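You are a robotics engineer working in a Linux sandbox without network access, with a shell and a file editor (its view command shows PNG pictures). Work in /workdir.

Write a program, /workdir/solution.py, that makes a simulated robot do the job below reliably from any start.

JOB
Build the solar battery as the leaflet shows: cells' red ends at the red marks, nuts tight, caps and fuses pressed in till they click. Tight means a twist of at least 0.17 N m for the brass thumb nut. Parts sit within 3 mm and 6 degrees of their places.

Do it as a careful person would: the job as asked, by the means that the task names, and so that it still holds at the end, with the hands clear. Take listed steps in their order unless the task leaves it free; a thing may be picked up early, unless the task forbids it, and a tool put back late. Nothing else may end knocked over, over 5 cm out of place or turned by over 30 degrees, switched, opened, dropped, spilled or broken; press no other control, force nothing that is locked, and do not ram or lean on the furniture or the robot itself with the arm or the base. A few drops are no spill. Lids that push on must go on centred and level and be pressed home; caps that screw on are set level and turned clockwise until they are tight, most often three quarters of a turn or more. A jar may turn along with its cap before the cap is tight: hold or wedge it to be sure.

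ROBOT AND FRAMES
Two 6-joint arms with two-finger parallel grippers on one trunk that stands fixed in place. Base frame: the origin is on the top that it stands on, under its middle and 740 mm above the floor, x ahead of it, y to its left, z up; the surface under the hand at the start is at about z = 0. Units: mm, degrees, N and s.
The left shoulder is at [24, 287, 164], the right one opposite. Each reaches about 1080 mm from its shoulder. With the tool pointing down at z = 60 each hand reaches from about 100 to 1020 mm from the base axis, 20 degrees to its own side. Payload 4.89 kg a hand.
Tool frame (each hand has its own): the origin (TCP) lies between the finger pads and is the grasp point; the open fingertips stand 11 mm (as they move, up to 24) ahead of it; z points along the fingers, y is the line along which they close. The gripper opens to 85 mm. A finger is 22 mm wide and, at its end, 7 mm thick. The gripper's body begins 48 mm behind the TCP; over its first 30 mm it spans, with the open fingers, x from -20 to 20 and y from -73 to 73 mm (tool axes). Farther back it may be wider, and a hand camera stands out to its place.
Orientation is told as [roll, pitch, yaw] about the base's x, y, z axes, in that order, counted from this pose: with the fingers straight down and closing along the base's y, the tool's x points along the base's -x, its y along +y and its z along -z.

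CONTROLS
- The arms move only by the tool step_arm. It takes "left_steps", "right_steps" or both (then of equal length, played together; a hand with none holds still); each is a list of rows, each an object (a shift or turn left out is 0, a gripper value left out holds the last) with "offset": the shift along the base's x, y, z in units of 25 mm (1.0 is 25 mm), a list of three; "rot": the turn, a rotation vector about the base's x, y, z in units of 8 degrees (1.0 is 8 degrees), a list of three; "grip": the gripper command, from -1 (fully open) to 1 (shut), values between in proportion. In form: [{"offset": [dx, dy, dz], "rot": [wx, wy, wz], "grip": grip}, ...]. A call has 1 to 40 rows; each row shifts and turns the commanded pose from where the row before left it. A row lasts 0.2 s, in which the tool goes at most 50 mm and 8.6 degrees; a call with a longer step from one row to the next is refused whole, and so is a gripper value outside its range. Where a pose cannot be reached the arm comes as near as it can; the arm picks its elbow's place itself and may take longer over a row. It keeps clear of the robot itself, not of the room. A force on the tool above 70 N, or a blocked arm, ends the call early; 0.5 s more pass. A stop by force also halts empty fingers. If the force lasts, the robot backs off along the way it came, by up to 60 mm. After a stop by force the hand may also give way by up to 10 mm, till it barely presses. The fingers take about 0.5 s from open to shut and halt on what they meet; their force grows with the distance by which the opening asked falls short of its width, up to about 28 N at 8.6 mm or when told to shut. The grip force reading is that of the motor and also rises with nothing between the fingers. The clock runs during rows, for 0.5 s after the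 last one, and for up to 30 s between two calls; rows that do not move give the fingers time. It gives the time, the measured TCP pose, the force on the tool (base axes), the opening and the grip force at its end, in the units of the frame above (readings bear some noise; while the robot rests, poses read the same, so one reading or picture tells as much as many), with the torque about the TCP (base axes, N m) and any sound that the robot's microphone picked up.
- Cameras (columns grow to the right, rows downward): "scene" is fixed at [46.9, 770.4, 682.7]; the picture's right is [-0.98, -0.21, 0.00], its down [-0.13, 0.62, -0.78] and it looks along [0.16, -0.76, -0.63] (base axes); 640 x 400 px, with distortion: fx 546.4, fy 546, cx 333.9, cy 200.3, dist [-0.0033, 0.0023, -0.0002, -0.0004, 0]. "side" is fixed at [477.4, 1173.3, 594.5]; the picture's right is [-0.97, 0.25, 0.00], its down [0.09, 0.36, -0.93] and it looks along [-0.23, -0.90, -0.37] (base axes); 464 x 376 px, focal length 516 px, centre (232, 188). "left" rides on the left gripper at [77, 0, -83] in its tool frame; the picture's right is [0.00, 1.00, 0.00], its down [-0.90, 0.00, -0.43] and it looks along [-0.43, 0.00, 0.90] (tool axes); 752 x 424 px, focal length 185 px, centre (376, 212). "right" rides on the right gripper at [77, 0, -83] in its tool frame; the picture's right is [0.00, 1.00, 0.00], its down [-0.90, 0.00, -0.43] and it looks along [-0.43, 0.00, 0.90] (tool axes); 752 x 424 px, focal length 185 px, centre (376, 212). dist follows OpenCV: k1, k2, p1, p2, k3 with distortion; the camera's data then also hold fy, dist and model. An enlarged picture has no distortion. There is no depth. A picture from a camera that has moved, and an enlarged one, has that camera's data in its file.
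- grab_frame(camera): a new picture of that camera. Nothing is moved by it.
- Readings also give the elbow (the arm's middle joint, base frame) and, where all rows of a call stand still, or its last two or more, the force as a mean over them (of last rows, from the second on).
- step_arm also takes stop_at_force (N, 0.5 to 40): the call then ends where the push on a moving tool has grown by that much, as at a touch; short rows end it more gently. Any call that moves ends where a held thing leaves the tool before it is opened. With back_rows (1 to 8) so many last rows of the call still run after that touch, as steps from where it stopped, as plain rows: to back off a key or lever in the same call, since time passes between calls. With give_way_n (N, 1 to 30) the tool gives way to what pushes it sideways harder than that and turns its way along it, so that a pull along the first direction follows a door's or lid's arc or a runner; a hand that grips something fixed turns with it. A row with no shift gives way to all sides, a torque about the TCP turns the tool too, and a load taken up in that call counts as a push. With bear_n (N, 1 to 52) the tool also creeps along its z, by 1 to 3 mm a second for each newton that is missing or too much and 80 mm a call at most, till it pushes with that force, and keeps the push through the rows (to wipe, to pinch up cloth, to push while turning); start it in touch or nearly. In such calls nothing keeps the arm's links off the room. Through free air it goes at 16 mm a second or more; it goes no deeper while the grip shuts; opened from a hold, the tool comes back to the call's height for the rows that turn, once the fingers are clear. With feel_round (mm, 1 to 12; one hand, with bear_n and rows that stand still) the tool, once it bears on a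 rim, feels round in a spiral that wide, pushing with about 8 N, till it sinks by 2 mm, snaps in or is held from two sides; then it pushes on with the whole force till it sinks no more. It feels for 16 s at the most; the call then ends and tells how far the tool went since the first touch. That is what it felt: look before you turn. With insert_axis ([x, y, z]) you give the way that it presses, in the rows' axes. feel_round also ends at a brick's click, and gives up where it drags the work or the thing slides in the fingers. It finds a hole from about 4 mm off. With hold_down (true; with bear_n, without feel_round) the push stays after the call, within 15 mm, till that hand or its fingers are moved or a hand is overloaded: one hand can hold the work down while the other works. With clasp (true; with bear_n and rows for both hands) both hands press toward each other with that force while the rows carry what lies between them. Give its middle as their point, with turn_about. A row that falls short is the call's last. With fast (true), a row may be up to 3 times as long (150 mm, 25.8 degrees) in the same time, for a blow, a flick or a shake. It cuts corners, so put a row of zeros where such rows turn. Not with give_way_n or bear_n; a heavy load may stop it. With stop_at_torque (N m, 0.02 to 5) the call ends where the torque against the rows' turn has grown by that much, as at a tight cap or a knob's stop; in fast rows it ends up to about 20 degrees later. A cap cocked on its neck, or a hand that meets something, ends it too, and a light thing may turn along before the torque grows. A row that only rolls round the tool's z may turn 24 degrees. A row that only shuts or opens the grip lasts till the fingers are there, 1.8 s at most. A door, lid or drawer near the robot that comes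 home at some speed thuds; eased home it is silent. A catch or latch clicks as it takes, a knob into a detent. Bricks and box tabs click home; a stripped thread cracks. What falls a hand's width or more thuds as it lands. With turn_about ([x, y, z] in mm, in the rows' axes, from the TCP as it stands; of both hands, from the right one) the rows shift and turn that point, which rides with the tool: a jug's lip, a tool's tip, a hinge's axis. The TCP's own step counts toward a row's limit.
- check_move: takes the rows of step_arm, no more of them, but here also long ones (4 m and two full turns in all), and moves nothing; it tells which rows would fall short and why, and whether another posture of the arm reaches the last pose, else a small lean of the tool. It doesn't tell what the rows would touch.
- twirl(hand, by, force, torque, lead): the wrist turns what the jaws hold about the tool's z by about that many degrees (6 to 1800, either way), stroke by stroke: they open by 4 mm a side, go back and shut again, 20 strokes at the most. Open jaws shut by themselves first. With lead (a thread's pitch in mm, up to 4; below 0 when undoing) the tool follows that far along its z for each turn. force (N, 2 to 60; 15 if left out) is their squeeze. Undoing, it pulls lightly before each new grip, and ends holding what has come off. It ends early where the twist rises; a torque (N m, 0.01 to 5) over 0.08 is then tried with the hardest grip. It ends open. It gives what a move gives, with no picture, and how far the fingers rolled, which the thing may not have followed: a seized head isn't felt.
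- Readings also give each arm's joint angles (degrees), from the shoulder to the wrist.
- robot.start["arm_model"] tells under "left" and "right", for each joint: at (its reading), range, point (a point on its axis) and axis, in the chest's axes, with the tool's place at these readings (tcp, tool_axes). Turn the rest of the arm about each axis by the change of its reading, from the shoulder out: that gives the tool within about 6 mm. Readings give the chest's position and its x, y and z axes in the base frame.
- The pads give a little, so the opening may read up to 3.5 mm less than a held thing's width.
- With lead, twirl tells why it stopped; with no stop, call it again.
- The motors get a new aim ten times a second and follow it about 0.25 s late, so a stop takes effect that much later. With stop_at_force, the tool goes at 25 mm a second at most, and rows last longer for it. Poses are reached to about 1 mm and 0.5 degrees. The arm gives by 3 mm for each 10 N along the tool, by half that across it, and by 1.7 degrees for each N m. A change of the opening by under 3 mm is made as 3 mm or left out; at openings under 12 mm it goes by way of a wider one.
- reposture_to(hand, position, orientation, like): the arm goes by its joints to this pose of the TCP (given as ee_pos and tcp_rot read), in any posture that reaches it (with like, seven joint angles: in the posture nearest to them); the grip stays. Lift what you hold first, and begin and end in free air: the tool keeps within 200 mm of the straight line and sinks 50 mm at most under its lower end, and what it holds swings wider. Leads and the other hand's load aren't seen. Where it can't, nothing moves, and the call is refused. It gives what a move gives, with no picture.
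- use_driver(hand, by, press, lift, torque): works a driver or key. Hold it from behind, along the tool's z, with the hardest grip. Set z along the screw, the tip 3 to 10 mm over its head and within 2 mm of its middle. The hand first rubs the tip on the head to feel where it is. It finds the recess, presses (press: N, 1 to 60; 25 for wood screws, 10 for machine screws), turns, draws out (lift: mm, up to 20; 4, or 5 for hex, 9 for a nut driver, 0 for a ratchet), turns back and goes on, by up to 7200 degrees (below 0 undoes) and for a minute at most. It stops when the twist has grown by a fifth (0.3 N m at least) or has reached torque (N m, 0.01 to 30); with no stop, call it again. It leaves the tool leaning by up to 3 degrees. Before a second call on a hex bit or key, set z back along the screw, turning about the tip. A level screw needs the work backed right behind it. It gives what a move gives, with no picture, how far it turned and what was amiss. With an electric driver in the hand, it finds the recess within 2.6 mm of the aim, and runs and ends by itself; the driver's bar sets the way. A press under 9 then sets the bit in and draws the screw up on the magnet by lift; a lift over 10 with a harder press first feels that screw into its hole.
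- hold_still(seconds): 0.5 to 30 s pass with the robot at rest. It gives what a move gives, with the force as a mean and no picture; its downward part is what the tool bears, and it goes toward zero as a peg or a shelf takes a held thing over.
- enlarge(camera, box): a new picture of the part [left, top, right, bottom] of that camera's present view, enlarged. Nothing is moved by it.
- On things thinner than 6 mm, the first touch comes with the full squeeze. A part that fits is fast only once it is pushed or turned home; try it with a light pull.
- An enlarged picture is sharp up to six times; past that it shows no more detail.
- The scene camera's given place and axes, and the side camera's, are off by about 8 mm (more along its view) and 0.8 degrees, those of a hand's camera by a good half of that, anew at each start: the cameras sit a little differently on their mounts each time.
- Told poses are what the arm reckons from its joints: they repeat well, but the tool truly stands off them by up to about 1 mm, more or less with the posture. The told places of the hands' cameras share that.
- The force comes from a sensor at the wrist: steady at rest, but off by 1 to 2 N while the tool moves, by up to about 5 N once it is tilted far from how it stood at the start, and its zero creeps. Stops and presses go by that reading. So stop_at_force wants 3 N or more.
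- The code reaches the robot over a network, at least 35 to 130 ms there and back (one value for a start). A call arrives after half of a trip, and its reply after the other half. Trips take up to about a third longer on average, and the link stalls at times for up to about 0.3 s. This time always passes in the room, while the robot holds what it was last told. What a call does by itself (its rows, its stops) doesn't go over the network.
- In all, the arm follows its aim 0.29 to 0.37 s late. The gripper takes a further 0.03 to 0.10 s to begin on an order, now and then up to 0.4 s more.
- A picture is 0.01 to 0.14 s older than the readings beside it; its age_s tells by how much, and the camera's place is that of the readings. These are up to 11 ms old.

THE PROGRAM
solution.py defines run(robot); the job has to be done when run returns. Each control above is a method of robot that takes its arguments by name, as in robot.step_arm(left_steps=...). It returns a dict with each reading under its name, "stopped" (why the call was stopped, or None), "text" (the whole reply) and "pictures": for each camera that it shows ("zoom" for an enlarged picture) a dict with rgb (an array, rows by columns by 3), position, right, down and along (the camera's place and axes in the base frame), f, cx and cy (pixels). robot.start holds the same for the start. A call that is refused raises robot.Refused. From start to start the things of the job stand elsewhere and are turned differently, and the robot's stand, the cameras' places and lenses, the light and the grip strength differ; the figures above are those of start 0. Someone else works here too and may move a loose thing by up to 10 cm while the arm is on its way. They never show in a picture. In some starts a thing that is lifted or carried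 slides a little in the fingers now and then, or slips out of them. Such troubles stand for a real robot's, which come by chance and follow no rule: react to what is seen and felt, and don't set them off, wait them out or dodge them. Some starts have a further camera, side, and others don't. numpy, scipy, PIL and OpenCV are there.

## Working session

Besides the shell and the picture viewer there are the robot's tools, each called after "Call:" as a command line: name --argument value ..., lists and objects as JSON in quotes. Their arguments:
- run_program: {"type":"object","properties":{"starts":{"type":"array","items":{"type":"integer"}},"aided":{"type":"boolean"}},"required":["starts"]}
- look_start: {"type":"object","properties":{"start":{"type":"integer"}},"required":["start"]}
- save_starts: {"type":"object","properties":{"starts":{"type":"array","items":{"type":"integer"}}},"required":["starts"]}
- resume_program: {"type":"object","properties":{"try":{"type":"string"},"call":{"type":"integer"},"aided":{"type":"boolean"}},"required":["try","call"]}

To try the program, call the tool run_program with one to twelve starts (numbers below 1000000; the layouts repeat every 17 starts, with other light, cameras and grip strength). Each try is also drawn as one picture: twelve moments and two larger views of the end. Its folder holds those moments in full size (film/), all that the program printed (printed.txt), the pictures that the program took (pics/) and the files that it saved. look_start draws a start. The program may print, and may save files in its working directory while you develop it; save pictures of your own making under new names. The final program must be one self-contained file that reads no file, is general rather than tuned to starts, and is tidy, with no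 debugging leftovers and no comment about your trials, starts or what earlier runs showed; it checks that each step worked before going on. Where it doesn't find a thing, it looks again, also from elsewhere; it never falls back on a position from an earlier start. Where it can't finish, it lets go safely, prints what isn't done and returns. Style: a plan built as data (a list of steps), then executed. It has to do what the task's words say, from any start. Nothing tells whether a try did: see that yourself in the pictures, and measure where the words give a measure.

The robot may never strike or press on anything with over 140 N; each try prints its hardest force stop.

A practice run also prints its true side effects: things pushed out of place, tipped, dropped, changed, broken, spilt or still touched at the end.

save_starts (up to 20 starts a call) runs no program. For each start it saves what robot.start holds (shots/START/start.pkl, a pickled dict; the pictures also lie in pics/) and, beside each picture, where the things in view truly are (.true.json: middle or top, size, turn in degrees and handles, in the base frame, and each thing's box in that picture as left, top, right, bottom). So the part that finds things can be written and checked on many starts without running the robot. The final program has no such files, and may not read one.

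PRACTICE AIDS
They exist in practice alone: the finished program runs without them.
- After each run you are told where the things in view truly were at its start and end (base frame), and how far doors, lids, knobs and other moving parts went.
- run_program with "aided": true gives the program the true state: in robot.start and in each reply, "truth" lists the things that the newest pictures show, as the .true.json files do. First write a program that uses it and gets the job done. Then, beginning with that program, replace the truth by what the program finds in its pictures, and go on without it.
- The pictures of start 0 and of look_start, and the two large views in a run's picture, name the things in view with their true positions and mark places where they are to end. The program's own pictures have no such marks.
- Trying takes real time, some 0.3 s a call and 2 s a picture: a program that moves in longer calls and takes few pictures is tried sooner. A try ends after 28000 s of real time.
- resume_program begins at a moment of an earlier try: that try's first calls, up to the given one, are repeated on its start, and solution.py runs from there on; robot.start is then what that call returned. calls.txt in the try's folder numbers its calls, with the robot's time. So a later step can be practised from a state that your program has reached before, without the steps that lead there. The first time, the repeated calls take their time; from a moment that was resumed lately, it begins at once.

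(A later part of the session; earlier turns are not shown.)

```bash
cd /workdir; cat dev/src/00_head.py dev/src/10_parts.py dev/src/20_arm.py
```

```text
"""Builds the solar battery: cells, clamp bar, busbars, thumb nuts, caps, fuses and guard.

Lengths are in mm, angles in degrees, poses are 4 x 4 matrices in the robot's base frame.
Parts are found by fitting solid models to the pictures of the two hand cameras.
"""
import contextlib
import dataclasses
import functools
import itertools
from dataclasses import dataclass

import cv2
import numpy as np
from scipy.spatial.transform import Rotation

X, Y, Z = np.eye(3)
TOOL_DOWN = np.diag([-1.0, 1.0, -1.0, 1.0])


class Trouble(Exception):
    """An attempt went wrong in a way that a fresh look and another attempt may mend."""


# ---------------------------------------------------------------- geometry

def pose(position=(0, 0, 0), rotation=None):
    result = np.eye(4)
    result[:3, 3] = position
    if rotation is not None:
        result[:3, :3] = rotation
    return result


def shift(x=0.0, y=0.0, z=0.0):
    return pose((x, y, z))


def turn(axis, degrees):
    return pose(rotation=cv2.Rodrigues(np.radians(degrees) * np.asarray(axis, float))[0])


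def inverse(frame):
    return pose(-frame[:3, 3] @ frame[:3, :3], frame[:3, :3].T)


def apply(frame, points):
    return np.asarray(points, float) @ frame[:3, :3].T + frame[:3, 3]


def moved(frame, step):
    """The frame shifted by step[:3] and turned about its own origin by the rotation vector step[3:]."""
    return pose(frame[:3, 3] + step[:3], turn(step[3:], 1)[:3, :3] @ frame[:3, :3])


def step_between(start, end):
    rotation = Rotation.from_matrix(end[:3, :3] @ start[:3, :3].T)
    return np.r_[end[:3, 3] - start[:3, 3], rotation.as_rotvec(degrees=True)]


def norm(vectors):
    return np.linalg.norm(vectors, axis=-1)


def unit(vectors):
    return vectors / np.maximum(norm(vectors), 1e-9)[..., None]


def angle_between(a, b):
    return np.degrees(np.arccos(np.clip(np.sum(unit(a) * unit(b), axis=-1), -1, 1)))

# ---------------------------------------------------------------- the parts

@dataclass
class Solid:
    """A box, or an upright cylinder, of one colour. bevel: the radius to which its edges are rounded."""
    colour: str
    centre: np.ndarray
    half: np.ndarray
    round: bool = False
    bevel: float = 0.0

    @property
    def corners(self):
        if self.round:
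            spin = np.radians(np.arange(0, 360, 30))
            outline = np.c_[np.cos(spin), np.sin(spin)]
        else:
            outline = np.array([(1, 1), (1, -1), (-1, -1), (-1, 1)])
        return self.centre + self.half * np.array([(x, y, z) for x, y in outline for z in (-1, 1)])


def box(colour, size, x=0, y=0, bottom=0, bevel=0):
    return Solid(colour, np.array([x, y, bottom + size[2] / 2]), np.array(size) / 2, False, bevel)


def disc(colour, diameter, height, x=0, y=0, bottom=0):
    return Solid(colour, np.array([x, y, bottom + height / 2]), np.array([diameter, diameter, height]) / 2, True)


@dataclass
class Pinch:
    """Two opposite faces by which a part can be held: those of this box across this axis of the part."""
    faces: Solid
    axis: int


@dataclass(eq=False)
class Part:
    """A kind of part, upright in its own frame.

    spots: patches of colour that give it away in a picture, each with its middle.
    symmetry: how many turns about z leave it looking the same.
    rests: the part's axes that may point up when it lies loose, those nearer to upright first.
    """
    name: str
    solids: list
    spots: list = ()
    symmetry: int = 1
    rests: tuple = (Z,)
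    pinches: tuple = ()

    def __post_init__(self):
        self.corners = np.vstack([solid.corners for solid in self.solids])
        self.centre = (self.corners.min(0) + self.corners.max(0)) / 2
        self.radius = norm(self.corners - self.centre).max()


@dataclass(eq=False)
class Thing:
    """A part in its place. support: the share of its edges that the last pictures bore out; weight: how many they were."""
    part: Part
    pose: np.ndarray
    support: float = 0.0
    weight: float = 0.0

    @property
    def tilt(self):
        return angle_between(self.pose[:3, 2], Z)

    @property
    def centre(self):
        return apply(self.pose, self.part.centre)

    @property
    def corners(self):
        return apply(self.pose, self.part.corners)


PAINT = 0.1
ROUND = 24


def end_block(colour, sign):
    x = 109 * sign
    return [box(colour, (42, 116, 12), x, 0, 72), box("grey", (46, 124, 36), 111 * sign, 0, 36),
            disc("brass", 18, 4, 104 * sign, 33 * sign, 84), disc("brass", 6, 13.5, 104 * sign, 33 * sign, 88),
            disc("any", 5.5, 11.5, 104 * sign, 0, 84), box("black", (23, 3.7, PAINT), x, -36 * sign, 84)]


def terminal(colour, sign):
    return [box(colour, (31, 32.5, PAINT), 0, 32.2 * sign, 76), disc("steel", 18, 3, 0, 33 * sign, 76),
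            disc("any", 6, 11.5, 0, 33 * sign, 79)]


def busbar(colour):
    sleeve = box(colour, (24, 19, 10))
    holes = [disc("any", 7.2, PAINT, x, 0, 2.3) for x in (-26, 26)]
    return Part(f"{colour} busbar", [sleeve, box("copper", (70, 18, 2.3))] + holes,
                [(colour, (0, 0, 6)), ("copper", (23, 0, 1))], 2, (Z, Y, -Z),
                (Pinch(sleeve, 1), Pinch(sleeve, 2), Pinch(box(colour, (24, 19, 7), bottom=3), 0)))


def cap(colour):
    body = disc(colour, 20, 20)
    return Part(f"{colour} cap", [body, disc("any", 7, PAINT, bottom=-PAINT)], [(colour, (0, 0, 10))], ROUND, (Z, Y, -Z),
                (Pinch(body, 0),))


def fuse(colour):
    body = box(colour, (28, 9, 22))
    return Part(f"{colour} fuse", [body, box("steel", (22, 3, 11.5), bottom=-11.5)], [(colour, (0, 0, 11))], 2,
                (Z, Y, X, -Z), (Pinch(body, 1), Pinch(body, 0)))


BASE = Part("base", end_block("red", -1) + end_block("black", 1) + [box("grey", (268, 124, 36))]
            + [box("any", (35.2, 101.2, PAINT), x, 0, 36) for x in (-52, 0, 52)]
            + [box("red", (34, 11.4, PAINT), x, y, 36) for x, y in ((-52, -56.3), (0, 56.3), (52, -56.3))],
            [("red", (-109, 0, 84))])
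CELL_CASE = box("blue", (34, 100, 76))
CELL = Part("cell", [CELL_CASE] + terminal("red", -1) + terminal("black", 1),
            [("red", (0, -32, 76)), ("blue", (0, 0, 38))], 1, (Z, Y, -Y, X, -X),
            (Pinch(box("blue", (34, 60, 40), bottom=36), 0), Pinch(box("blue", (34, 30, 76)), 2)))
BAR = Part("clamp bar", [box("white", (226, 18, 10))] + [disc("any", 6.6, PAINT, x, 0, 10) for x in (-104, 104)],
           [("white", (0, 0, 5))], 2, (Z, Y), (Pinch(box("white", (30, 18, 10)), 1), Pinch(box("white", (30, 18, 10)), 2)))
NUT_HEAD = disc("brass", 23.3, 9, bottom=9)
NUT = Part("thumb nut", [NUT_HEAD, disc("brass", 13, 9), disc("any", 7, PAINT, bottom=18)],
           [("brass", (0, 0, 12))], ROUND, (Z, Y, -Z), (Pinch(NUT_HEAD, 0),))
GUARD_HANDLE = box("black", (60, 16, 19), bottom=50)
GUARD = Part("guard", [GUARD_HANDLE, box("clear", (268, 124, 50))], [("black", (0, 0, 60))], 2, (Z,),
             (Pinch(GUARD_HANDLE, 1),))
RED_BUSBAR, ORANGE_BUSBAR, BLACK_BUSBAR = busbar("red"), busbar("orange"), busbar("black")
RED_CAP, BLACK_CAP = cap("red"), cap("black")
GREEN_FUSE, YELLOW_FUSE = fuse("green"), fuse("yellow")
FAMILIES = ((GUARD, BAR, CELL), (RED_BUSBAR, ORANGE_BUSBAR, BLACK_BUSBAR), (NUT, RED_CAP, BLACK_CAP, GREEN_FUSE, YELLOW_FUSE))


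def fingertip(opening):
    """How far ahead of the TCP the fingertips stand."""
    return np.sqrt(57.5 ** 2 - (opening / 2 - 5.6) ** 2) - 33


@functools.lru_cache(None)
def gripper(opening):
    tip, gap = fingertip(opening), opening / 2
    solids = [box("any", (40, 126 + opening / 4, 36), 0, 0, -84), disc("any", 80, 70, 0, 0, -150),
              box("any", (26, 34, 46), -44, 0, -124), box("any", (50, 46, 54), 75, 0, -122)]
    for sign in (-1, 1):
        solids += [box("any", (22, 7, 37), 0, sign * (gap + 3.5), tip - 37),
                   box("any", (15, 6, 30.5), 0, sign * (gap + 10), tip - 37),
                   box("any", (28, 14, 15), 0, sign * (gap + 14), tip - 37),
                   box("any", (40, 33, 24), 0, sign * (gap + 15.5), tip - 57),
                   box("any", (40, 30, 20), 0, sign * (39 + opening / 4), -54)]
    return Part("gripper", solids)


# ---------------------------------------------------------------- the plan

@dataclass(eq=False)
class Step:
    """A part and its seat in the base's frame.

    entry: how far above its seat the part first meets the base. let_go: the height at which it may be let go.
    finish: what is done to it then. lean: how far the tool may lean while putting it in.
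    aside: how far to the side the part is held, for the camera to see its seat.
    """
    label: str
    part: Part
    seat: np.ndarray
    entry: float
    let_go: float = 1.5
    finish: str = ""
    lean: float = 0.0
    aside: float = 0.0


PLAN = [
    Step("first cell", CELL, shift(-52, 0, 9), 27),
    Step("middle cell", CELL, shift(0, 0, 9) @ turn(Z, 180), 27),
    Step("last cell", CELL, shift(52, 0, 9), 27),
    Step("clamp bar", BAR, shift(0, 0, 85), 11),
    Step("red busbar", RED_BUSBAR, shift(-78, -33, 88), 14),
    Step("first orange busbar", ORANGE_BUSBAR, shift(-26, 33, 88), 12),
    Step("second orange busbar", ORANGE_BUSBAR, shift(26, -33, 88), 12),
    Step("black busbar", BLACK_BUSBAR, shift(78, 33, 88), 14),
    *[Step(f"nut {number + 1}", NUT, shift(x, y, 90.3), 9.7, 6.5, "tighten")
      for number, (x, y) in enumerate(itertools.product((-52, 0, 52), (-33, 33)))],
    Step("red cap", RED_CAP, shift(-104, -33, 90.3), 11.7, 4, "press"),
    Step("black cap", BLACK_CAP, shift(104, 33, 90.3), 11.7, 4, "press"),
    Step("green fuse", GREEN_FUSE, shift(-109, 36, 84), 11.5, 7, "press", 60),
    Step("yellow fuse", YELLOW_FUSE, shift(109, -36, 84), 11.5, 7, "press", 60),
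    Step("guard", GUARD, shift(0, 0, 72), 12, aside=150),
]

# ---------------------------------------------------------------- arms

LINK_BALLS = ((3, 72), (3, 70), (8, 70), (2, 62), (7, 52), (3, 55), (2, 55), (3, 50))
HAND_BALLS = np.array([(0, 0, -90, 50), (0, 0, 0, 25), (0, 50, -50, 30), (0, -50, -50, 30), (80, 0, -96, 30)])
BALL_RADII = np.r_[[radius for count, radius in LINK_BALLS for _ in range(count)], HAND_BALLS[:, 3]]
TRUNK, LIMB, OUTER, WRIST, HAND = slice(0, 14), slice(8, None), slice(18, None), slice(22, 31), slice(27, None)


def gaps(balls, others, mine=slice(None), theirs=slice(None)):
    """The least distance between two sets of an arm's balls, for each pose."""
    mine_at, theirs_at = balls[..., mine, :], others[..., theirs, :]
    apart = np.sqrt(abs(np.sum(mine_at ** 2, -1)[..., None] + np.sum(theirs_at ** 2, -1)[..., None, :]
                        - 2 * mine_at @ np.swapaxes(theirs_at, -1, -2)))
    return (apart - BALL_RADII[mine, None] - BALL_RADII[theirs]).min((-1, -2))


class Arm:
    """One arm: its kinematics in the elbow-up posture, its readings and its moves."""

    def __init__(self, robot, name):
        self.robot, self.name = robot, name
        self.side = 1 if name == "left" else -1
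        model, chest = robot.start["arm_model"][name], np.array(robot.start["chest position"])
        joints, across = np.array(model["point"]) + chest, np.array(model["axis"][1])
        flat = joints - np.outer((joints - joints[0]) @ across, across)
        self.root = joints[0]
        self.shoulder_offset = abs((joints[1] - joints[0]) @ across)
        self.wrist_offset = abs((joints[6] - joints[0]) @ across)
        self.upper_arm, self.forearm = norm(flat[3] - flat[1]), norm(flat[4] - flat[3])
        self.wrist_link = abs((joints[6] - joints[5]) @ model["axis"][5])
        self.tool_length = abs((model["tcp"] + chest - joints[5]) @ model["axis"][6])
        self.reply, self.clicked, self.calibrated = robot.start, False, False
        self.table_colour = None
        self.aim, self.landings = self.pose, 1
        self.mount = inverse(self.pose) @ camera_frame(robot.start["pictures"][name])
        self.focal = robot.start["pictures"][name]["f"]
        self.picture_size = np.array(robot.start["pictures"][name]["rgb"].shape[1::-1])

    def reading(self, key):
        return self.reply[f"{self.name}_{key}"]

    @property
    def pose(self):
        rotation = Rotation.from_euler("xyz", self.reading("tcp_rot"), degrees=True).as_matrix()
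        return pose(self.reading("ee_pos"), rotation) @ TOOL_DOWN

    @property
    def width(self):
        return self.reading("gripper_width")

    def posture(self, tools):
        """For tool poses (n, 4, 4): the angles (swing, pitch, lean, roll), the links' corners and what is in reach."""
        along = tools[:, :3, 2]
        wrist = tools[:, :3, 3] - self.tool_length * along
        out = wrist - self.root
        radius = norm(out[:, :2])
        swing = np.arctan2(out[:, 1], out[:, 0]) + self.side * np.arcsin(np.minimum(self.wrist_offset / radius, 1))
        ahead = np.c_[np.cos(swing), np.sin(swing), 0 * swing]
        across = np.cross(Z, ahead)
        link = unit(np.cross(along, across))
        pitch = np.arctan2(link[:, 2], np.sum(link * ahead, 1))
        lean = np.arcsin(np.clip(np.sum(along * across, 1), -1, 1))
        back = -tools[:, :3, 0]
        roll = np.arctan2(np.sum(back * np.cross(link, along), 1), np.sum(back * link, 1))
        knuckle = wrist - self.wrist_link * link
        reach, rise = np.sum((knuckle - self.root) * ahead, 1), knuckle[:, 2] - self.root[2]
        span = np.hypot(reach, rise)
        spread = (self.upper_arm ** 2 + span ** 2 - self.forearm ** 2) / (2 * self.upper_arm * span)
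        slope = np.arctan2(rise, reach) + np.arccos(np.clip(spread, -1, 1))
        elbow = self.root + self.upper_arm * (np.cos(slope)[:, None] * ahead + np.sin(slope)[:, None] * Z)
        offset = -self.side * across
        corners = np.stack([self.root * [1, 1, 0] + 0 * wrist, self.root + 0 * wrist,
                            self.root + self.shoulder_offset * offset, elbow + self.shoulder_offset * offset, elbow,
                            knuckle - self.wrist_offset * offset, knuckle, wrist,
                            wrist + (self.tool_length - 110) * along], 1)
        angles = np.degrees(np.c_[swing, pitch, lean, roll])
        in_reach = ((radius > self.wrist_offset + 25) & (span > 135) & (span < self.upper_arm + self.forearm - 12)
                    & (abs(angles) < [160, 80, 70, 166]).all(1))
        return angles, corners, in_reach

    def balls(self, tools):
        """The middles of balls that fill the arm and the hand at each tool pose; their radii are BALL_RADII."""
        corners = self.posture(tools)[1]
        links = [corners[:, link] + share * (corners[:, link + 1] - corners[:, link])
                 for link, (count, _) in enumerate(LINK_BALLS) for share in np.arange(1, count + 1) / count]
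        hand = HAND_BALLS[:, :3] @ np.swapaxes(tools[:, :3, :3], 1, 2) + tools[:, None, :3, 3]
        return np.concatenate([np.stack(links, 1), hand], 1)

    def path(self, start, end, count=12):
        """Tool poses from start to end that swing round the arm's axis and keep the wrist within its range."""
        angles = self.posture(np.array([start, end]))[0]
        places = [apply(turn(Z, -swing), tool[:3, 3] - self.root) for tool, swing in zip((start, end), angles[:, 0])]
        tools = []
        for share in np.linspace(0, 1, count + 1)[1:]:
            swing, pitch, lean, roll = angles[0] + share * (angles[1] - angles[0])
            place = places[0] + share * (places[1] - places[0])
            tools.append(shift(*self.root) @ turn(Z, swing) @ shift(*place)
                         @ turn(Y, -pitch) @ turn(X, lean) @ turn(Z, roll) @ TOOL_DOWN)
        return tools

    def rows(self, tools, pace, twist):
        rows, last = [], self.aim
        for tool in tools:
            step = step_between(last, tool)
            count = max(1, int(np.ceil(max(norm(step[:3]) / pace, norm(step[3:]) / twist))))
            rows += [{"offset": list(step[:3] / count / 25), "rot": list(step[3:] / count / 8)} for _ in range(count)]
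            last = tool
        return rows

    def call(self, control, **arguments):
        self.reply = getattr(self.robot, control)(**arguments)
        self.clicked |= any(sound in str(self.reply.get("heard")) for sound in ("snap", "click"))

    def step(self, rows, **options):
        self.call("step_arm", **{f"{self.name}_steps": rows}, **options)

    def follow(self, tools, pace=45, opening=None, **options):
        """Moves through the poses, pace mm to a row; tells whether the last one was reached without a stop."""
        rows = self.rows(tools, pace, 8.2)
        if opening is not None:
            rows[0]["grip"] = grip_command(opening)
        for first in range(0, len(rows), 40):
            self.step(rows[first:first + 40], **options)
            if self.reply["stopped"] or "out of reach" in self.reply["text"]:
                self.aim, self.landings = self.pose, 1
                return False
        miss = step_between(tools[-1], self.pose)
        self.landings = self.landings + 1 if norm(miss[:3]) < 1.5 else 1
        self.aim = moved(tools[-1], miss / min(self.landings, 4))
        return True

    def move(self, tools, **options):
        if not self.follow(tools, **options):
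            raise Trouble(f"the {self.name} hand was stopped on its way")

    def lower(self, tool, force, pace=3):
        """Goes gently to a pose; tells whether it met something before."""
        return not self.follow([tool], pace, stop_at_force=force)

    def bear(self, force, seconds, **options):
        """Pushes straight down with that force."""
        self.step([{}] * round(5 * seconds), bear_n=force, insert_axis=[0, 0, -1], **options)
        self.aim, self.landings = shift(z=-0.45 * max(self.reading("ft_force")[2], 0)) @ self.pose, 0

    def twirl(self, torque):
        """Turns what is between the jaws clockwise for a while; tells whether that torque was reached."""
        self.call("twirl", hand=self.name, by=1080, force=25, torque=torque, lead=1.0)
        self.aim, self.landings = self.pose, 0
        if self.reply["stopped"] and "torque" not in self.reply["stopped"]:
            raise Trouble(self.reply["stopped"])
        return bool(self.reply["stopped"])

    def grip(self, opening):
        self.step([{"grip": grip_command(opening)}])

    def viewpoint(self, target, height, yaw, ahead, aside, tilt=0):
        """The tool pose from which the camera, that high above the target, has it at these bearings."""
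        tool = turn(Z, yaw) @ turn(Y, tilt) @ TOOL_DOWN
        ray = apply(tool, (-np.tan(np.radians(ahead)), np.tan(np.radians(aside)), 1))
        return shift(*target + ray * height / ray[2] - apply(tool, self.mount[:3, 3])) @ tool

    def picture(self, points, margin=12):
        """A picture enlarged so far that it just shows the points."""
        local = apply(inverse(self.pose @ self.mount), points)
        pixels = self.picture_size / 2 + self.focal * local[:, :2] / np.maximum(local[:, 2:], 10)
        low, high = np.clip([pixels.min(0), pixels.max(0)], 0, self.picture_size)
        needed = high - low + 2 * margin * self.focal / np.median(local[:, 2])
        half = self.picture_size / 2 * np.clip(max(needed / self.picture_size), 1 / 6, 0.99)
        middle = np.clip((low + high) / 2, half, self.picture_size - half)
        reply = self.robot.enlarge(camera=self.name, box=[round(each) for each in np.r_[middle - half, middle + half]])
        return View(self, reply["pictures"]["zoom"])


def grip_command(opening):
    return float(np.clip(1 - 2 * opening / 85, -1, 1))
```

```bash
cd /workdir; cat dev/src/30_vision.py
```

```text
# ---------------------------------------------------------------- seeing

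# For each colour, one or two ranges of hue, saturation and brightness (its logarithm, against the table's).
EVERY = (-999, 999)
COLOURS = {
    "any": [(EVERY, EVERY, EVERY)],
    "clear": [(EVERY, (-1, 0.45), EVERY)],
    "steel": [(EVERY, (-1, 0.35), EVERY)],
    "grey": [(EVERY, (-1, 0.3), EVERY)],
    "white": [(EVERY, (-1, 0.26), (0.42, 9))],
    "black": [((-80, 25), (0.045, 0.3), (-9, 0.02)), (EVERY, (-1, 0.4), (-9, -0.45))],
    "red": [((-18, 13), (0.5, 9), EVERY)],
    "orange": [((17, 39), (0.72, 9), EVERY)],
    "copper": [((17, 39), (0.68, 9), EVERY), ((22, 60), (0.12, 1), (0.88, 9))],
    "brass": [((39, 64), (0.68, 1.6), EVERY), ((44, 70), (0.25, 1), (0.85, 9))],
    "yellow": [((43, 66), (1.1, 9), EVERY)],
    "green": [((68, 165), (0.3, 9), EVERY)],
    "blue": [((-170, -115), (0.35, 9), EVERY), ((-170, -50), (0.13, 1), (-9, 0.1))],
    "wood": [((20, 42), (0.3, 0.66), (0, 0.95))],
    "table": [(EVERY, (-1, 0.09), (-0.5, 0.35))],
}
COLOUR_NUMBER = {name: number for number, name in enumerate(COLOURS)}
COLOUR_RANGES = np.array([(ranges * 2)[:2] for ranges in COLOURS.values()], np.float32)
TELLING = COLOUR_NUMBER["white"]
NOTHING = -1
SURE = 0.45


def camera_frame(picture):
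    return pose(picture["position"], np.array([picture["right"], picture["down"], picture["along"]]).T)


def cast(solids, origins, rays):
    """For rays in the solids' frame: how far each goes to the first solid, and that solid's number."""
    rays = np.where(abs(rays) < 1e-6, 1e-6, rays).astype(np.float32)
    (dx, dy, dz), (ox, oy, oz) = np.moveaxis(rays, -1, 0), np.moveaxis(origins.astype(np.float32), -1, 0)
    per_x, per_y, per_z, per_flat = 1 / dx, 1 / dy, 1 / dz, 1 / (dx * dx + dy * dy)
    distance, number = np.full(dx.shape, np.inf, np.float32), np.full(dx.shape, NOTHING)
    for index, solid in enumerate(solids):
        (cx, cy, cz), (hx, hy, hz) = solid.centre.tolist(), solid.half.tolist()
        x, y, z = cx - ox, cy - oy, cz - oz
        if solid.round:
            middle = (x * dx + y * dy) * per_flat
            inside = (hx * hx - (x * dy - y * dx) ** 2 * per_flat) * per_flat
            chord = np.copysign(np.sqrt(abs(inside)), inside)
            near, far = middle - chord, middle + chord
        else:
            at_x, at_y, span_x, span_y = x * per_x, y * per_y, hx * abs(per_x), hy * abs(per_y)
            near, far = np.maximum(at_x - span_x, at_y - span_y), np.minimum(at_x + span_x, at_y + span_y)
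        at_z, span_z = z * per_z, hz * abs(per_z)
        near, far = np.maximum(near, at_z - span_z), np.minimum(far, at_z + span_z)
        hit = (near < far) & (near > 0) & (near < distance)
        distance[hit], number[hit] = near[hit], index
    return distance, number


def first_hits(things, eye, rays):
    """For rays from the eye: the distance, the thing's number, the solid's number and the colour of what they meet."""
    distance = np.full(len(rays), np.inf)
    owner, solid, colour = np.full((3, len(rays)), NOTHING)
    for index, thing in enumerate(things):
        offset = thing.centre - eye
        near = np.flatnonzero(offset @ offset - (rays @ offset) ** 2 < thing.part.radius ** 2)
        if len(near):
            reach, number = cast(thing.part.solids, apply(inverse(thing.pose), eye), rays[near] @ thing.pose[:3, :3])
            hit = reach < distance[near]
            near, number = near[hit], number[hit]
            distance[near], owner[near], solid[near] = reach[hit], index, number
            colour[near] = np.array([COLOUR_NUMBER[each.colour] for each in thing.part.solids])[number]
    return distance, owner, solid, colour


def solid_edges(solid, eye, spacing):
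    """Points and directions along a solid's edges and, for a cylinder, along its outline as seen from the eye."""
    def stations(half):
        count = int(np.clip(2 * half / spacing, 2, 14))
        return (np.arange(count) + 0.5) * 2 / count - 1

    levels = (np.sign(solid.centre[2]),) if solid.half[2] < PAINT else (1, -1)
    if solid.round:
        spin = np.linspace(0, 2 * np.pi, int(np.clip(2 * np.pi * solid.half[0] / spacing, 8, 24)), endpoint=False)
        edges = [(np.c_[np.cos(spin), np.sin(spin), 0 * spin + z], np.c_[-np.sin(spin), np.cos(spin), 0 * spin])
                 for z in levels]
        away = (eye - solid.centre)[:2]
        bearing, graze = np.arctan2(away[1], away[0]), np.arccos(min(1, solid.half[0] / norm(away)))
        lines = [(2, (np.cos(bearing + side), np.sin(bearing + side), 0)) for side in (-graze, graze)]
    else:
        edges = []
        lines = [(axis, side * (Y, X)[axis] + z * Z) for axis in (0, 1) for side in (-1, 1) for z in levels]
        lines += [(2, (x, y, 0)) for x in (-1, 1) for y in (-1, 1)]
    for axis, middle in lines:
        if solid.half[axis] > 1.5:
            along, direction = stations(solid.half[axis]), np.eye(3)[axis]
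            edges.append((middle + np.outer(along, direction), np.tile(direction, (len(along), 1))))
    return solid.centre + solid.half * np.vstack([each[0] for each in edges]), np.vstack([each[1] for each in edges])


class View:
    """A picture of a hand's camera, with the pose that the hand had."""

    def __init__(self, arm, picture):
        self.arm, self.tool, self.rgb = arm, arm.pose, picture["rgb"]
        self.focal, self.middle = picture["f"], np.array([picture["cx"], picture["cy"]]) - 0.5
        self.size = np.array(self.rgb.shape[1::-1])
        self.hand = Thing(gripper(round(arm.width)), self.tool)
        self.maps = {}

    @property
    def frame(self):
        return self.tool @ self.arm.mount

    @property
    def eye(self):
        return self.frame[:3, 3]

    def project(self, points):
        local = apply(inverse(self.frame), points)
        return self.middle + self.focal * local[..., :2] / np.maximum(local[..., 2:], 1e-3)

    def rays(self, pixels):
        flat = (pixels - self.middle) / self.focal
        return unit(np.concatenate([flat, np.ones_like(flat[..., :1])], -1)) @ self.frame[:3, :3].T

    def on_level(self, pixels, height):
        rays = self.rays(pixels)
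        return self.eye + rays * (height - self.eye[2]) / np.minimum(rays[..., 2:], -0.05)

    def scale(self, points):
        """Pixels to the millimetre at the points."""
        return self.focal / np.maximum(apply(inverse(self.frame), points)[..., 2], 1)

    def contains(self, pixels, margin=0):
        return ((pixels >= margin) & (pixels <= self.size - 1 - margin)).all(-1)

    def sample(self, pixels):
        """The colours at a two-dimensional array of pixels."""
        return cv2.remap(self.rgb, pixels.astype(np.float32), None, cv2.INTER_LINEAR,
                         borderMode=cv2.BORDER_REPLICATE).astype(np.float32)

    def tones(self, rgb):
        """Hue, saturation and brightness of colours, with the camera's cast and gain taken out."""
        red, green, blue = np.moveaxis(np.log((rgb + 6) / (self.arm.table_colour + 6)), -1, 0)
        a, b = red - (green + blue) / 2, 0.866 * (green - blue)
        return np.stack([np.degrees(np.arctan2(b, a)), np.hypot(a, b), np.maximum(np.maximum(red, green), blue)], -1)

    def colour_map(self, colour):
        """The likeness to a colour, from 0 to 255, at half the picture's size."""
        if colour not in self.maps:
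            tones = self.tones(cv2.pyrDown(self.rgb).astype(np.float32))
            self.maps[colour] = np.uint8(255 * likeness(tones, COLOUR_NUMBER[colour]))
        return self.maps[colour]

    def likeness_at(self, points, colour):
        """The likeness to a colour at a two-dimensional array of points; 0 beyond the picture."""
        return cv2.remap(self.colour_map(colour), np.float32(self.project(points) / 2), None, cv2.INTER_LINEAR) / 255

    def blobs(self, colour):
        """The middle pixel and the area in square millimetres of each patch of a colour."""
        mask = cv2.morphologyEx(np.uint8(self.colour_map(colour) > 127), cv2.MORPH_OPEN, np.ones((2, 2)))
        _, _, stats, middles = cv2.connectedComponentsWithStats(mask, connectivity=4)
        pixels = 2 * middles[1:] - 1
        return zip(pixels, 4 * stats[1:, cv2.CC_STAT_AREA] / self.scale(self.on_level(pixels, 20)) ** 2)


def likeness(tones, colour):
    """From 0 to 1: how well the tones suit the colour (a number, or an array of numbers)."""
    best = 0
    for ranges in np.moveaxis(COLOUR_RANGES[colour], -3, 0):
        match = 1
        for index, softness in enumerate((8, 0.08, 0.16)):
            outside = np.maximum(ranges[..., index, 0] - tones[..., index], tones[..., index] - ranges[..., index, 1])
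            match = match * np.clip(0.5 - outside / softness, 0, 1)
        best = np.maximum(best, match)
    return best


class Outline:
    """The edges that a view should show of a group of things, kept in the frame of the group's first thing."""

    def __init__(self, view, group, others):
        self.view = view
        eye, scene = view.eye, group + others + [view.hand]
        points, directions, owners = [], [], []
        for index, thing in enumerate(group):
            local_eye, spacing = apply(inverse(thing.pose), eye), np.clip(max(each.part.radius for each in group) / 12, 2.2, 8)
            for number, solid in enumerate(thing.part.solids):
                on, along = solid_edges(solid, local_eye, spacing)
                points.append(apply(thing.pose, on))
                directions.append(along @ thing.pose[:3, :3].T)
                owners.append(np.tile([index, number], (len(on), 1)))
        points, directions, owners = np.vstack(points), np.vstack(directions), np.vstack(owners)
        keep = view.contains(view.project(points), 3) & (norm(np.cross(directions, unit(points - eye))) > 0.25)
        points, directions, owners = points[keep], directions[keep], owners[keep]
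        across = unit(np.cross(directions, points - eye))
        sides = np.array([unit(points + side * across - eye) for side in (-0.5, 0.5)])
        depth, owner, solid, colour = (each.reshape(2, -1) for each in first_hits(scene, eye, sides.reshape(-1, 3)))
        depth = depth - norm(points - eye)
        own = (owner == owners[:, 0]) & (solid == owners[:, 1]) & (abs(depth) < 3)
        step = (depth > 3).any(0) | (colour[0] != colour[1])
        crease = own.all(0) & (abs(depth.sum(0)) > 0.4)
        keep = own.any(0) & (depth > -3).all(0) & (step | crease) & (owner < len(scene) - 1).all(0)
        bevels = np.array([group[index].part.solids[number].bevel for index, number in owners])
        axes = np.array([thing.pose[:3, :3] for thing in group])[owners[:, 0]]
        inward = across * (own[1] * 1 - own[0])[:, None] * (abs(across[:, None] @ axes).sum(-1) - 1)
        points = points + bevels[:, None] * inward
        back = inverse(group[0].pose)
        self.points, self.directions = apply(back, points[keep]), directions[keep] @ back[:3, :3].T
        self.colours, self.owners, self.inward, self.crease = colour[:, keep], owners[keep], inward[keep], own.all(0)[keep]
        self.weights = np.where(step & (colour[0] != colour[1]), 1, np.where(own.all(0) & (bevels > 0), 0.1, 0.4))[keep]

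    def measure(self, frame, reach):
        """Looks up to reach mm to either side of each edge for the picture's edge."""
        view = self.view
        points, directions = apply(frame, self.points), self.directions @ frame[:3, :3].T
        pixels = view.project(points)
        along = unit(view.project(points + 0.5 * directions) - pixels)
        across = along[:, ::-1] * [1, -1]
        across *= np.sign(np.sum(across * (view.project(points + np.cross(directions, unit(points - view.eye))) - pixels), 1))[:, None]
        span = max(reach * np.median(view.scale(points)), 2.0)
        pitch = max(0.5, span / 12)
        lag = max(1, round(1.5 / pitch))
        count = int(span / pitch) + 1
        offsets = np.arange(-count - 2 * lag, count + 2 * lag + 1) * pitch
        line = pixels[:, None] + offsets[:, None] * across[:, None]
        rgb = sum(view.sample(line + side * along[:, None]) for side in (-2.4, -1.2, 0, 1.2, 2.4)) / 5
        level = np.log(rgb + 25)
        contrast = norm(level[:, 3 * lag:-lag] - level[:, lag:-3 * lag])
        tones = view.tones(rgb)
        fits = []
        for side, part in enumerate((tones[:, :-4 * lag], tones[:, 4 * lag:])):
            mine, other = self.colours[side], self.colours[1 - side]
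            foreign = (mine == NOTHING) & (other >= TELLING)
            fit = likeness(part, np.where(foreign, other, np.maximum(mine, 0))[:, None])
            fits.append(np.where(foreign[:, None], 1 - 0.7 * fit, fit))
        offsets = offsets[2 * lag:-2 * lag]
        merit = np.sqrt(contrast) * (0.25 + fits[0] * fits[1]) * np.exp(-0.5 * (offsets / span) ** 2)
        peak = (contrast[:, 1:-1] >= contrast[:, :-2]) & (contrast[:, 1:-1] > contrast[:, 2:])
        best, row = (merit[:, 1:-1] * peak).argmax(1) + 1, np.arange(len(points))
        before, top, after = (contrast[row, best + each] for each in (-1, 0, 1))
        offset = offsets[best] + pitch * np.clip(0.5 * (before - after) / np.minimum(before + after - 2 * top, -1e-6), -1, 1)
        self.found = pixels + offset[:, None] * across
        self.strength = np.clip((top - 0.04) / 0.08, 0, 1) * peak[row, best - 1] * view.contains(self.found, 2)
        self.agreement = (fits[0] * fits[1])[row, best]

    def misses(self, frame):
        """How far each edge lies from the plane through the eye and its picture; also the points and planes."""
        points, directions = apply(frame, self.points), self.directions @ frame[:3, :3].T
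        planes = unit(np.cross(directions, self.view.rays(self.found)))
        return np.sum(planes * (points - self.view.eye), 1), points, planes

    def equations(self, frame, tolerance):
        """Weighted rows of the least squares for a step of the group and a step of the camera on the tool."""
        misses, points, planes = self.misses(frame)
        weights = self.weights * self.strength * (0.3 + 0.7 * self.agreement) / (1 + (misses / tolerance) ** 2)
        noise = np.hypot(0.2, 0.4 / np.median(self.view.scale(points)))
        weights = np.sqrt(weights * min(1, 60 / len(points))) / noise
        back, degree = self.view.tool[:3, :3], np.radians(1)
        rows = np.c_[planes, degree * np.cross(points - frame[:3, 3], planes), -planes @ back,
                     degree * np.cross(planes, points - self.view.eye) @ back]
        return rows * weights[:, None], -misses * weights

    def support(self, frame):
        """The weight of the edges that the picture bears out, and that of all edges."""
        misses, points, _ = self.misses(frame)
        near = np.exp(-0.5 * (misses / np.hypot(0.6, 0.8 / self.view.scale(points))) ** 2)
        return np.array([np.sum(self.weights * self.strength * near * (0.3 + 0.7 * self.agreement)), self.weights.sum()])


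def outlines_of(group, views, others):
    outlines = [Outline(view, group, others) for view in views]
    return [outline for outline in outlines if len(outline.points) >= 12]


def fit(group, views, others, play, reaches=(3, 1.5, 1), axes=np.eye(3)):
    """Moves a rigid group of things onto the views' edges; tells whether the views bear it out there.

    play: by how much the group may be off, as three shifts and three turns along the axes given.
    """
    lead = group[0]
    start, riders = lead.pose, [inverse(lead.pose) @ thing.pose for thing in group]
    stiffness = np.kron(np.eye(2), axes.T) / np.array(play)[:, None]
    for number, reach in enumerate(reaches):
        if number == 0 or reaches[number - 1] > 2:
            outlines = outlines_of(group, views, others)
        if not outlines:
            lead.support = 0.0
            return False
        for outline in outlines:
            outline.measure(lead.pose, reach)
        for tolerance in (reach / 2, reach / 3, reach / 3):
            rows, wants = zip(*(outline.equations(lead.pose, tolerance) for outline in outlines))
            rows = np.vstack([each[:, :6] for each in rows] + [stiffness])
            wants = np.concatenate(wants + (stiffness @ step_between(lead.pose, start),))
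            lead.pose = moved(lead.pose, np.linalg.solve(rows.T @ rows, rows.T @ wants))
        for thing, rider in zip(group[1:], riders[1:]):
            thing.pose = lead.pose @ rider
    borne, lead.weight = sum(outline.support(lead.pose) for outline in outlines)
    lead.support = borne / lead.weight
    return lead.support > SURE


def table_colour(pictures):
    """The most common colour in the pictures."""
    pixels = np.log(np.vstack([cv2.resize(rgb, (94, 53), interpolation=cv2.INTER_AREA).reshape(-1, 3) for rgb in pictures]) + 6.0)
    tones = np.c_[pixels[:, 0] - pixels[:, 1], pixels[:, 2] - pixels[:, 1], pixels[:, 1] / 8]
    seeds = tones[::len(tones) // 150]
    alike = norm(seeds[:, None] - tones[::5]) < 0.035
    return np.float32(np.exp(np.median(pixels[::5][alike[alike.sum(1).argmax()]], 0)) - 6)


@functools.lru_cache(None)
def skin(part):
    """For each telling colour of a part: points on its bare surface, and their normals scaled by their areas."""
    patches = {}
    for solid in part.solids:
        if COLOUR_NUMBER[solid.colour] < TELLING:
            continue
        pitch = max(2.5, np.sort(solid.half)[1] / 3)
        stations = [(np.arange(count) + 0.5) * 2 / count - 1 for count in np.clip(2 * solid.half // pitch, 1, 16)]
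        for axis, side in itertools.product(range(3), (-1, 1)):
            grid = np.array(list(itertools.product(*[[side] if each == axis else stations[each] for each in range(3)])))
            normals = np.tile(side * np.eye(3)[axis] * 4 * solid.half.prod() / solid.half[axis] / len(grid), (len(grid), 1))
            if solid.round and axis == 2:
                grid, normals = grid[norm(grid[:, :2]) < 1], normals[norm(grid[:, :2]) < 1]
            elif solid.round:
                grid[:, :2] = unit(grid[:, :2])
                normals = grid * [1, 1, 0] * norm(normals)[:, None] * np.pi / 4
            points = solid.centre + solid.half * grid
            bare = cast(part.solids, points + unit(normals), -unit(normals))[0] > 1 - PAINT / 2
            for other in part.solids:
                bare &= (other is solid) | (abs(points + unit(normals) - other.centre) > other.half).any(1)
            patches.setdefault(solid.colour, []).append(np.c_[points, normals][bare])
    return {colour: np.hsplit(np.vstack(each), 2) for colour, each in patches.items()}


def colour_merit(part, poses, views):
    """For each pose: the area that shows the part's colours less the area that doesn't, and the worst colour's share."""
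    turned = np.swapaxes(poses[:, :3, :3], 1, 2)
    areas, matches = np.zeros((2, len(skin(part)), len(poses)))
    for index, (colour, (points, normals)) in enumerate(skin(part).items()):
        points, normals = points @ turned + poses[:, None, :3, 3], normals @ turned
        for view in views:
            seen = np.maximum(np.sum(normals * unit(view.eye - points), -1), 0) * view.contains(view.project(points))
            areas[index] += seen.sum(1)
            matches[index] += np.sum(seen * view.likeness_at(points, colour), 1)
    shares = np.where(areas >= 0.12 * areas.sum(0), matches / (areas + 1), 1)
    return np.sum(matches - 0.5 * areas, 0), shares.min(0)


def climb(part, start, views, steps, rounds=6):
    """Improves a pose's colour merit by trying the steps (shift and turn) in all blends, ever shorter."""
    blends = np.array(list(itertools.product((0, -1, 1), repeat=len(steps)))) @ np.array(steps, float)
    for _ in range(rounds):
        poses = np.tile(start, (len(blends), 1, 1))
        turns = Rotation.from_rotvec(blends[:, 3:], degrees=True).as_matrix()
        poses[:, :3, :3] = turns @ start[:3, :3]
        poses[:, :3, 3] = apply(start, part.centre) + blends[:, :3] - poses[:, :3, :3] @ part.centre
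        merit, share = colour_merit(part, poses, views)
        start, blends = poses[merit.argmax()], blends * 0.62
    return start, merit.max(), share[merit.argmax()]


def resting(part, up):
    """The part's pose when it rests at the origin with that axis up."""
    tipped = turn(np.cross(up, Z), 90) if up[2] == 0 else turn(X, 90 - 90 * up[2])
    return shift(*-apply(tipped, part.centre)[:2], -apply(tipped, part.corners)[:, 2].min()) @ tipped


def strides(length, degrees):
    """Steps along the table and about the vertical."""
    return [(length, 0, 0, 0, 0, 0), (0, length, 0, 0, 0, 0), (0, 0, 0, 0, 0, degrees)]


def guesses(part, view, pixel, spot, levels):
    """Poses in which the part would show the spot of colour at that pixel."""
    for up, level in itertools.product(part.rests, levels):
        rest = shift(z=level) @ resting(part, up)
        on_axis = up[2] != 0 and not spot[:2].any()
        poses = np.array([turn(Z, spin) @ rest for spin in np.arange(0, 360 / part.symmetry if on_axis else 360, 15)])
        spots = poses[:, :3, :3] @ spot + poses[:, :3, 3]
        poses[:, :3, 3] += view.on_level(pixel, spots[0, 2]) - spots
        merit, share = colour_merit(part, poses, [view])
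        peaks = np.flatnonzero((merit >= np.roll(merit, 1)) & (merit >= np.roll(merit, -1)) & (share > 0.3))
        for peak in peaks[np.argsort(-merit[peaks])][:2]:
            best, worth, share_there = climb(part, poses[peak], [view], strides(2 + part.radius / 15, 7), 4)
            if share_there > 0.45 and worth > 0:
                yield best


def hidden(thing, eye, others):
    """The share of the thing that other things hide from the eye."""
    points = (thing.corners[::2] + thing.corners[1::2] + thing.centre) / 3
    return np.mean(first_hits(others, eye, unit(points - eye))[0] < norm(points - eye) - 12)


def best_views(thing, views, others, count=3):
    """The views that show the thing largest, taken from different places."""
    worth = np.array([view.contains(view.project(thing.corners)).mean() for view in views])
    for index in np.flatnonzero(worth):
        view = views[index]
        worth[index] = (worth[index] * (1 - hidden(thing, view.eye, others + [view.hand]))) ** 2 * view.scale(thing.centre)
    chosen = []
    for index in np.argsort(-worth):
        if worth[index] > 0.15 * worth.max() and all(norm(views[index].eye - view.eye) > 30 for view in chosen):
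            chosen.append(views[index])
    return chosen[:count]


def standing(thing):
    """How well a fitted thing explains its pictures; upright poses get the benefit of the doubt."""
    return (thing.support - SURE / 2) * thing.weight ** 0.5 * (1.1 - thing.tilt / 900)


def best_fit(part, poses, views, others):
    """The part in the best of the poses that the guesses lead to, or None."""
    steps = strides(2 + part.radius / 8, 4) + [(0, 0, 3, 0, 0, 0)] * (len(views) > 1)
    climbed = sorted((climb(part, each, views, steps, 5) for each in poses), key=lambda each: -each[1])
    things = [Thing(part, each) for each, merit, _ in climbed[:5] if merit > 0.5 * max(climbed[0][1], 0)]
    play = (6, 6, 4, 5, 5, 6) if len(views) > 1 else (6, 6, 1, 1, 1, 6)
    best = max((thing for thing in things if fit([thing], views, others, play, (3, 2, 1.5, 1))), key=standing, default=None)
    if best is None:
        return None
    up = max(np.array(part.rests) @ best.pose[:3, :3].T, key=lambda each: each[2])
    righting = shift(*best.centre) @ turn(unit(np.cross(up, Z)), angle_between(up, Z)) @ shift(*-best.centre)
    level = Thing(part, righting @ best.pose)
    fit([level], views, others, (3, 3, play[2], 0.05, 0.05, 4), (2.5, 1.5, 1))
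    return level if level.support > max(best.support - 0.12, SURE) else best


def search(part, views, known, wanted, levels):
    """Things of that kind in the views, other than the known ones."""
    patches = [(order, -area, view, pixel, spot) for order, (colour, spot) in enumerate(part.spots) for view in views
               for pixel, area in view.blobs(colour)
               if 50 < area < 4 * part.radius ** 2 and wanted(view.on_level(pixel, np.mean(levels) + 7))]
    found = []
    for _, _, view, pixel, spot in sorted(patches, key=lambda patch: patch[:2]):
        others = known + found
        if first_hits(others + [view.hand], view.eye, view.rays(pixel[None]))[1][0] == NOTHING:
            poses = list(guesses(part, view, pixel, np.array(spot), levels))
            chosen = best_views(Thing(part, poses[0]), views, others) if poses else []
            thing = best_fit(part, poses, chosen, others) if chosen else None
            found += [thing] if thing else []
    return found


def overlap(a, b):
    """Whether two things would fill the same room."""
    def holds(one, other):
        offset = other.centre - one.centre
        offset[2] -= np.clip(offset[2], -8, 8)
        return (abs(offset @ one.pose[:3, :3]) < np.ptp(one.part.corners, axis=0) / 2 + 2).all()

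    return holds(a, b) or holds(b, a)


def identify(families, views, known, wanted=lambda point: True, levels=(3,)):
    """The things in the views, other than the known ones. Within a family, the best fit to a patch of colour wins."""
    found = []
    for family in families:
        rivals = [thing for part in family for thing in search(part, views, known + found, wanted, levels)]
        for thing in sorted(rivals, key=lambda each: -each.support):
            if not any(overlap(thing, other) for other in found):
                found.append(thing)
    return found


def calibrate(arm, views, base):
    """Corrects the camera's place on the tool so that views from several sides agree on where the base stands."""
    told, level = arm.mount, pose(base.pose[:3, 3] * [1, 1, 0], base.pose[:3, :3])
    stiffness = np.diag(1 / np.array([30, 30, 0.5, 0.1, 0.1, 10, 4, 4, 4, 0.5, 0.5, 0.5]))
    singly = [Thing(BASE, climb(BASE, base.pose, [view], strides(6, 2))[0]) for view in views]
    for thing, view in zip(singly, views):
        fit([thing], [view], [], (8, 8, 4, 1, 1, 3), (6, 3, 1.5))
    frames = [thing.pose for thing in singly]
    for tolerances in ((20, 10, 3, 1), (0.7, 0.4), (0.3, 0.3)):
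        outlines = [Outline(view, [Thing(BASE, frame)], []) for view, frame in zip(views, frames)]
        for outline, frame in zip(outlines, frames):
            outline.measure(frame, 1.2)
        for tolerance in tolerances:
            rows, wants = zip(*(outline.equations(base.pose, tolerance) for outline in outlines))
            upright = turn(Z, np.degrees(np.arctan2(base.pose[1, 0], base.pose[0, 0])))[:3, :3]
            prior = np.r_[step_between(base.pose, pose(level[:3, 3], upright)), step_between(arm.mount, told)]
            rows, wants = np.vstack(rows + (stiffness,)), np.concatenate(wants + (stiffness @ prior,))
            step = np.linalg.solve(rows.T @ rows, rows.T @ wants)
            base.pose, arm.mount = moved(base.pose, step[:6]), moved(arm.mount, step[6:])
        frames = [base.pose] * len(views)
    borne, total = sum(outline.support(base.pose) for outline in outlines)
    return borne > SURE * total
```

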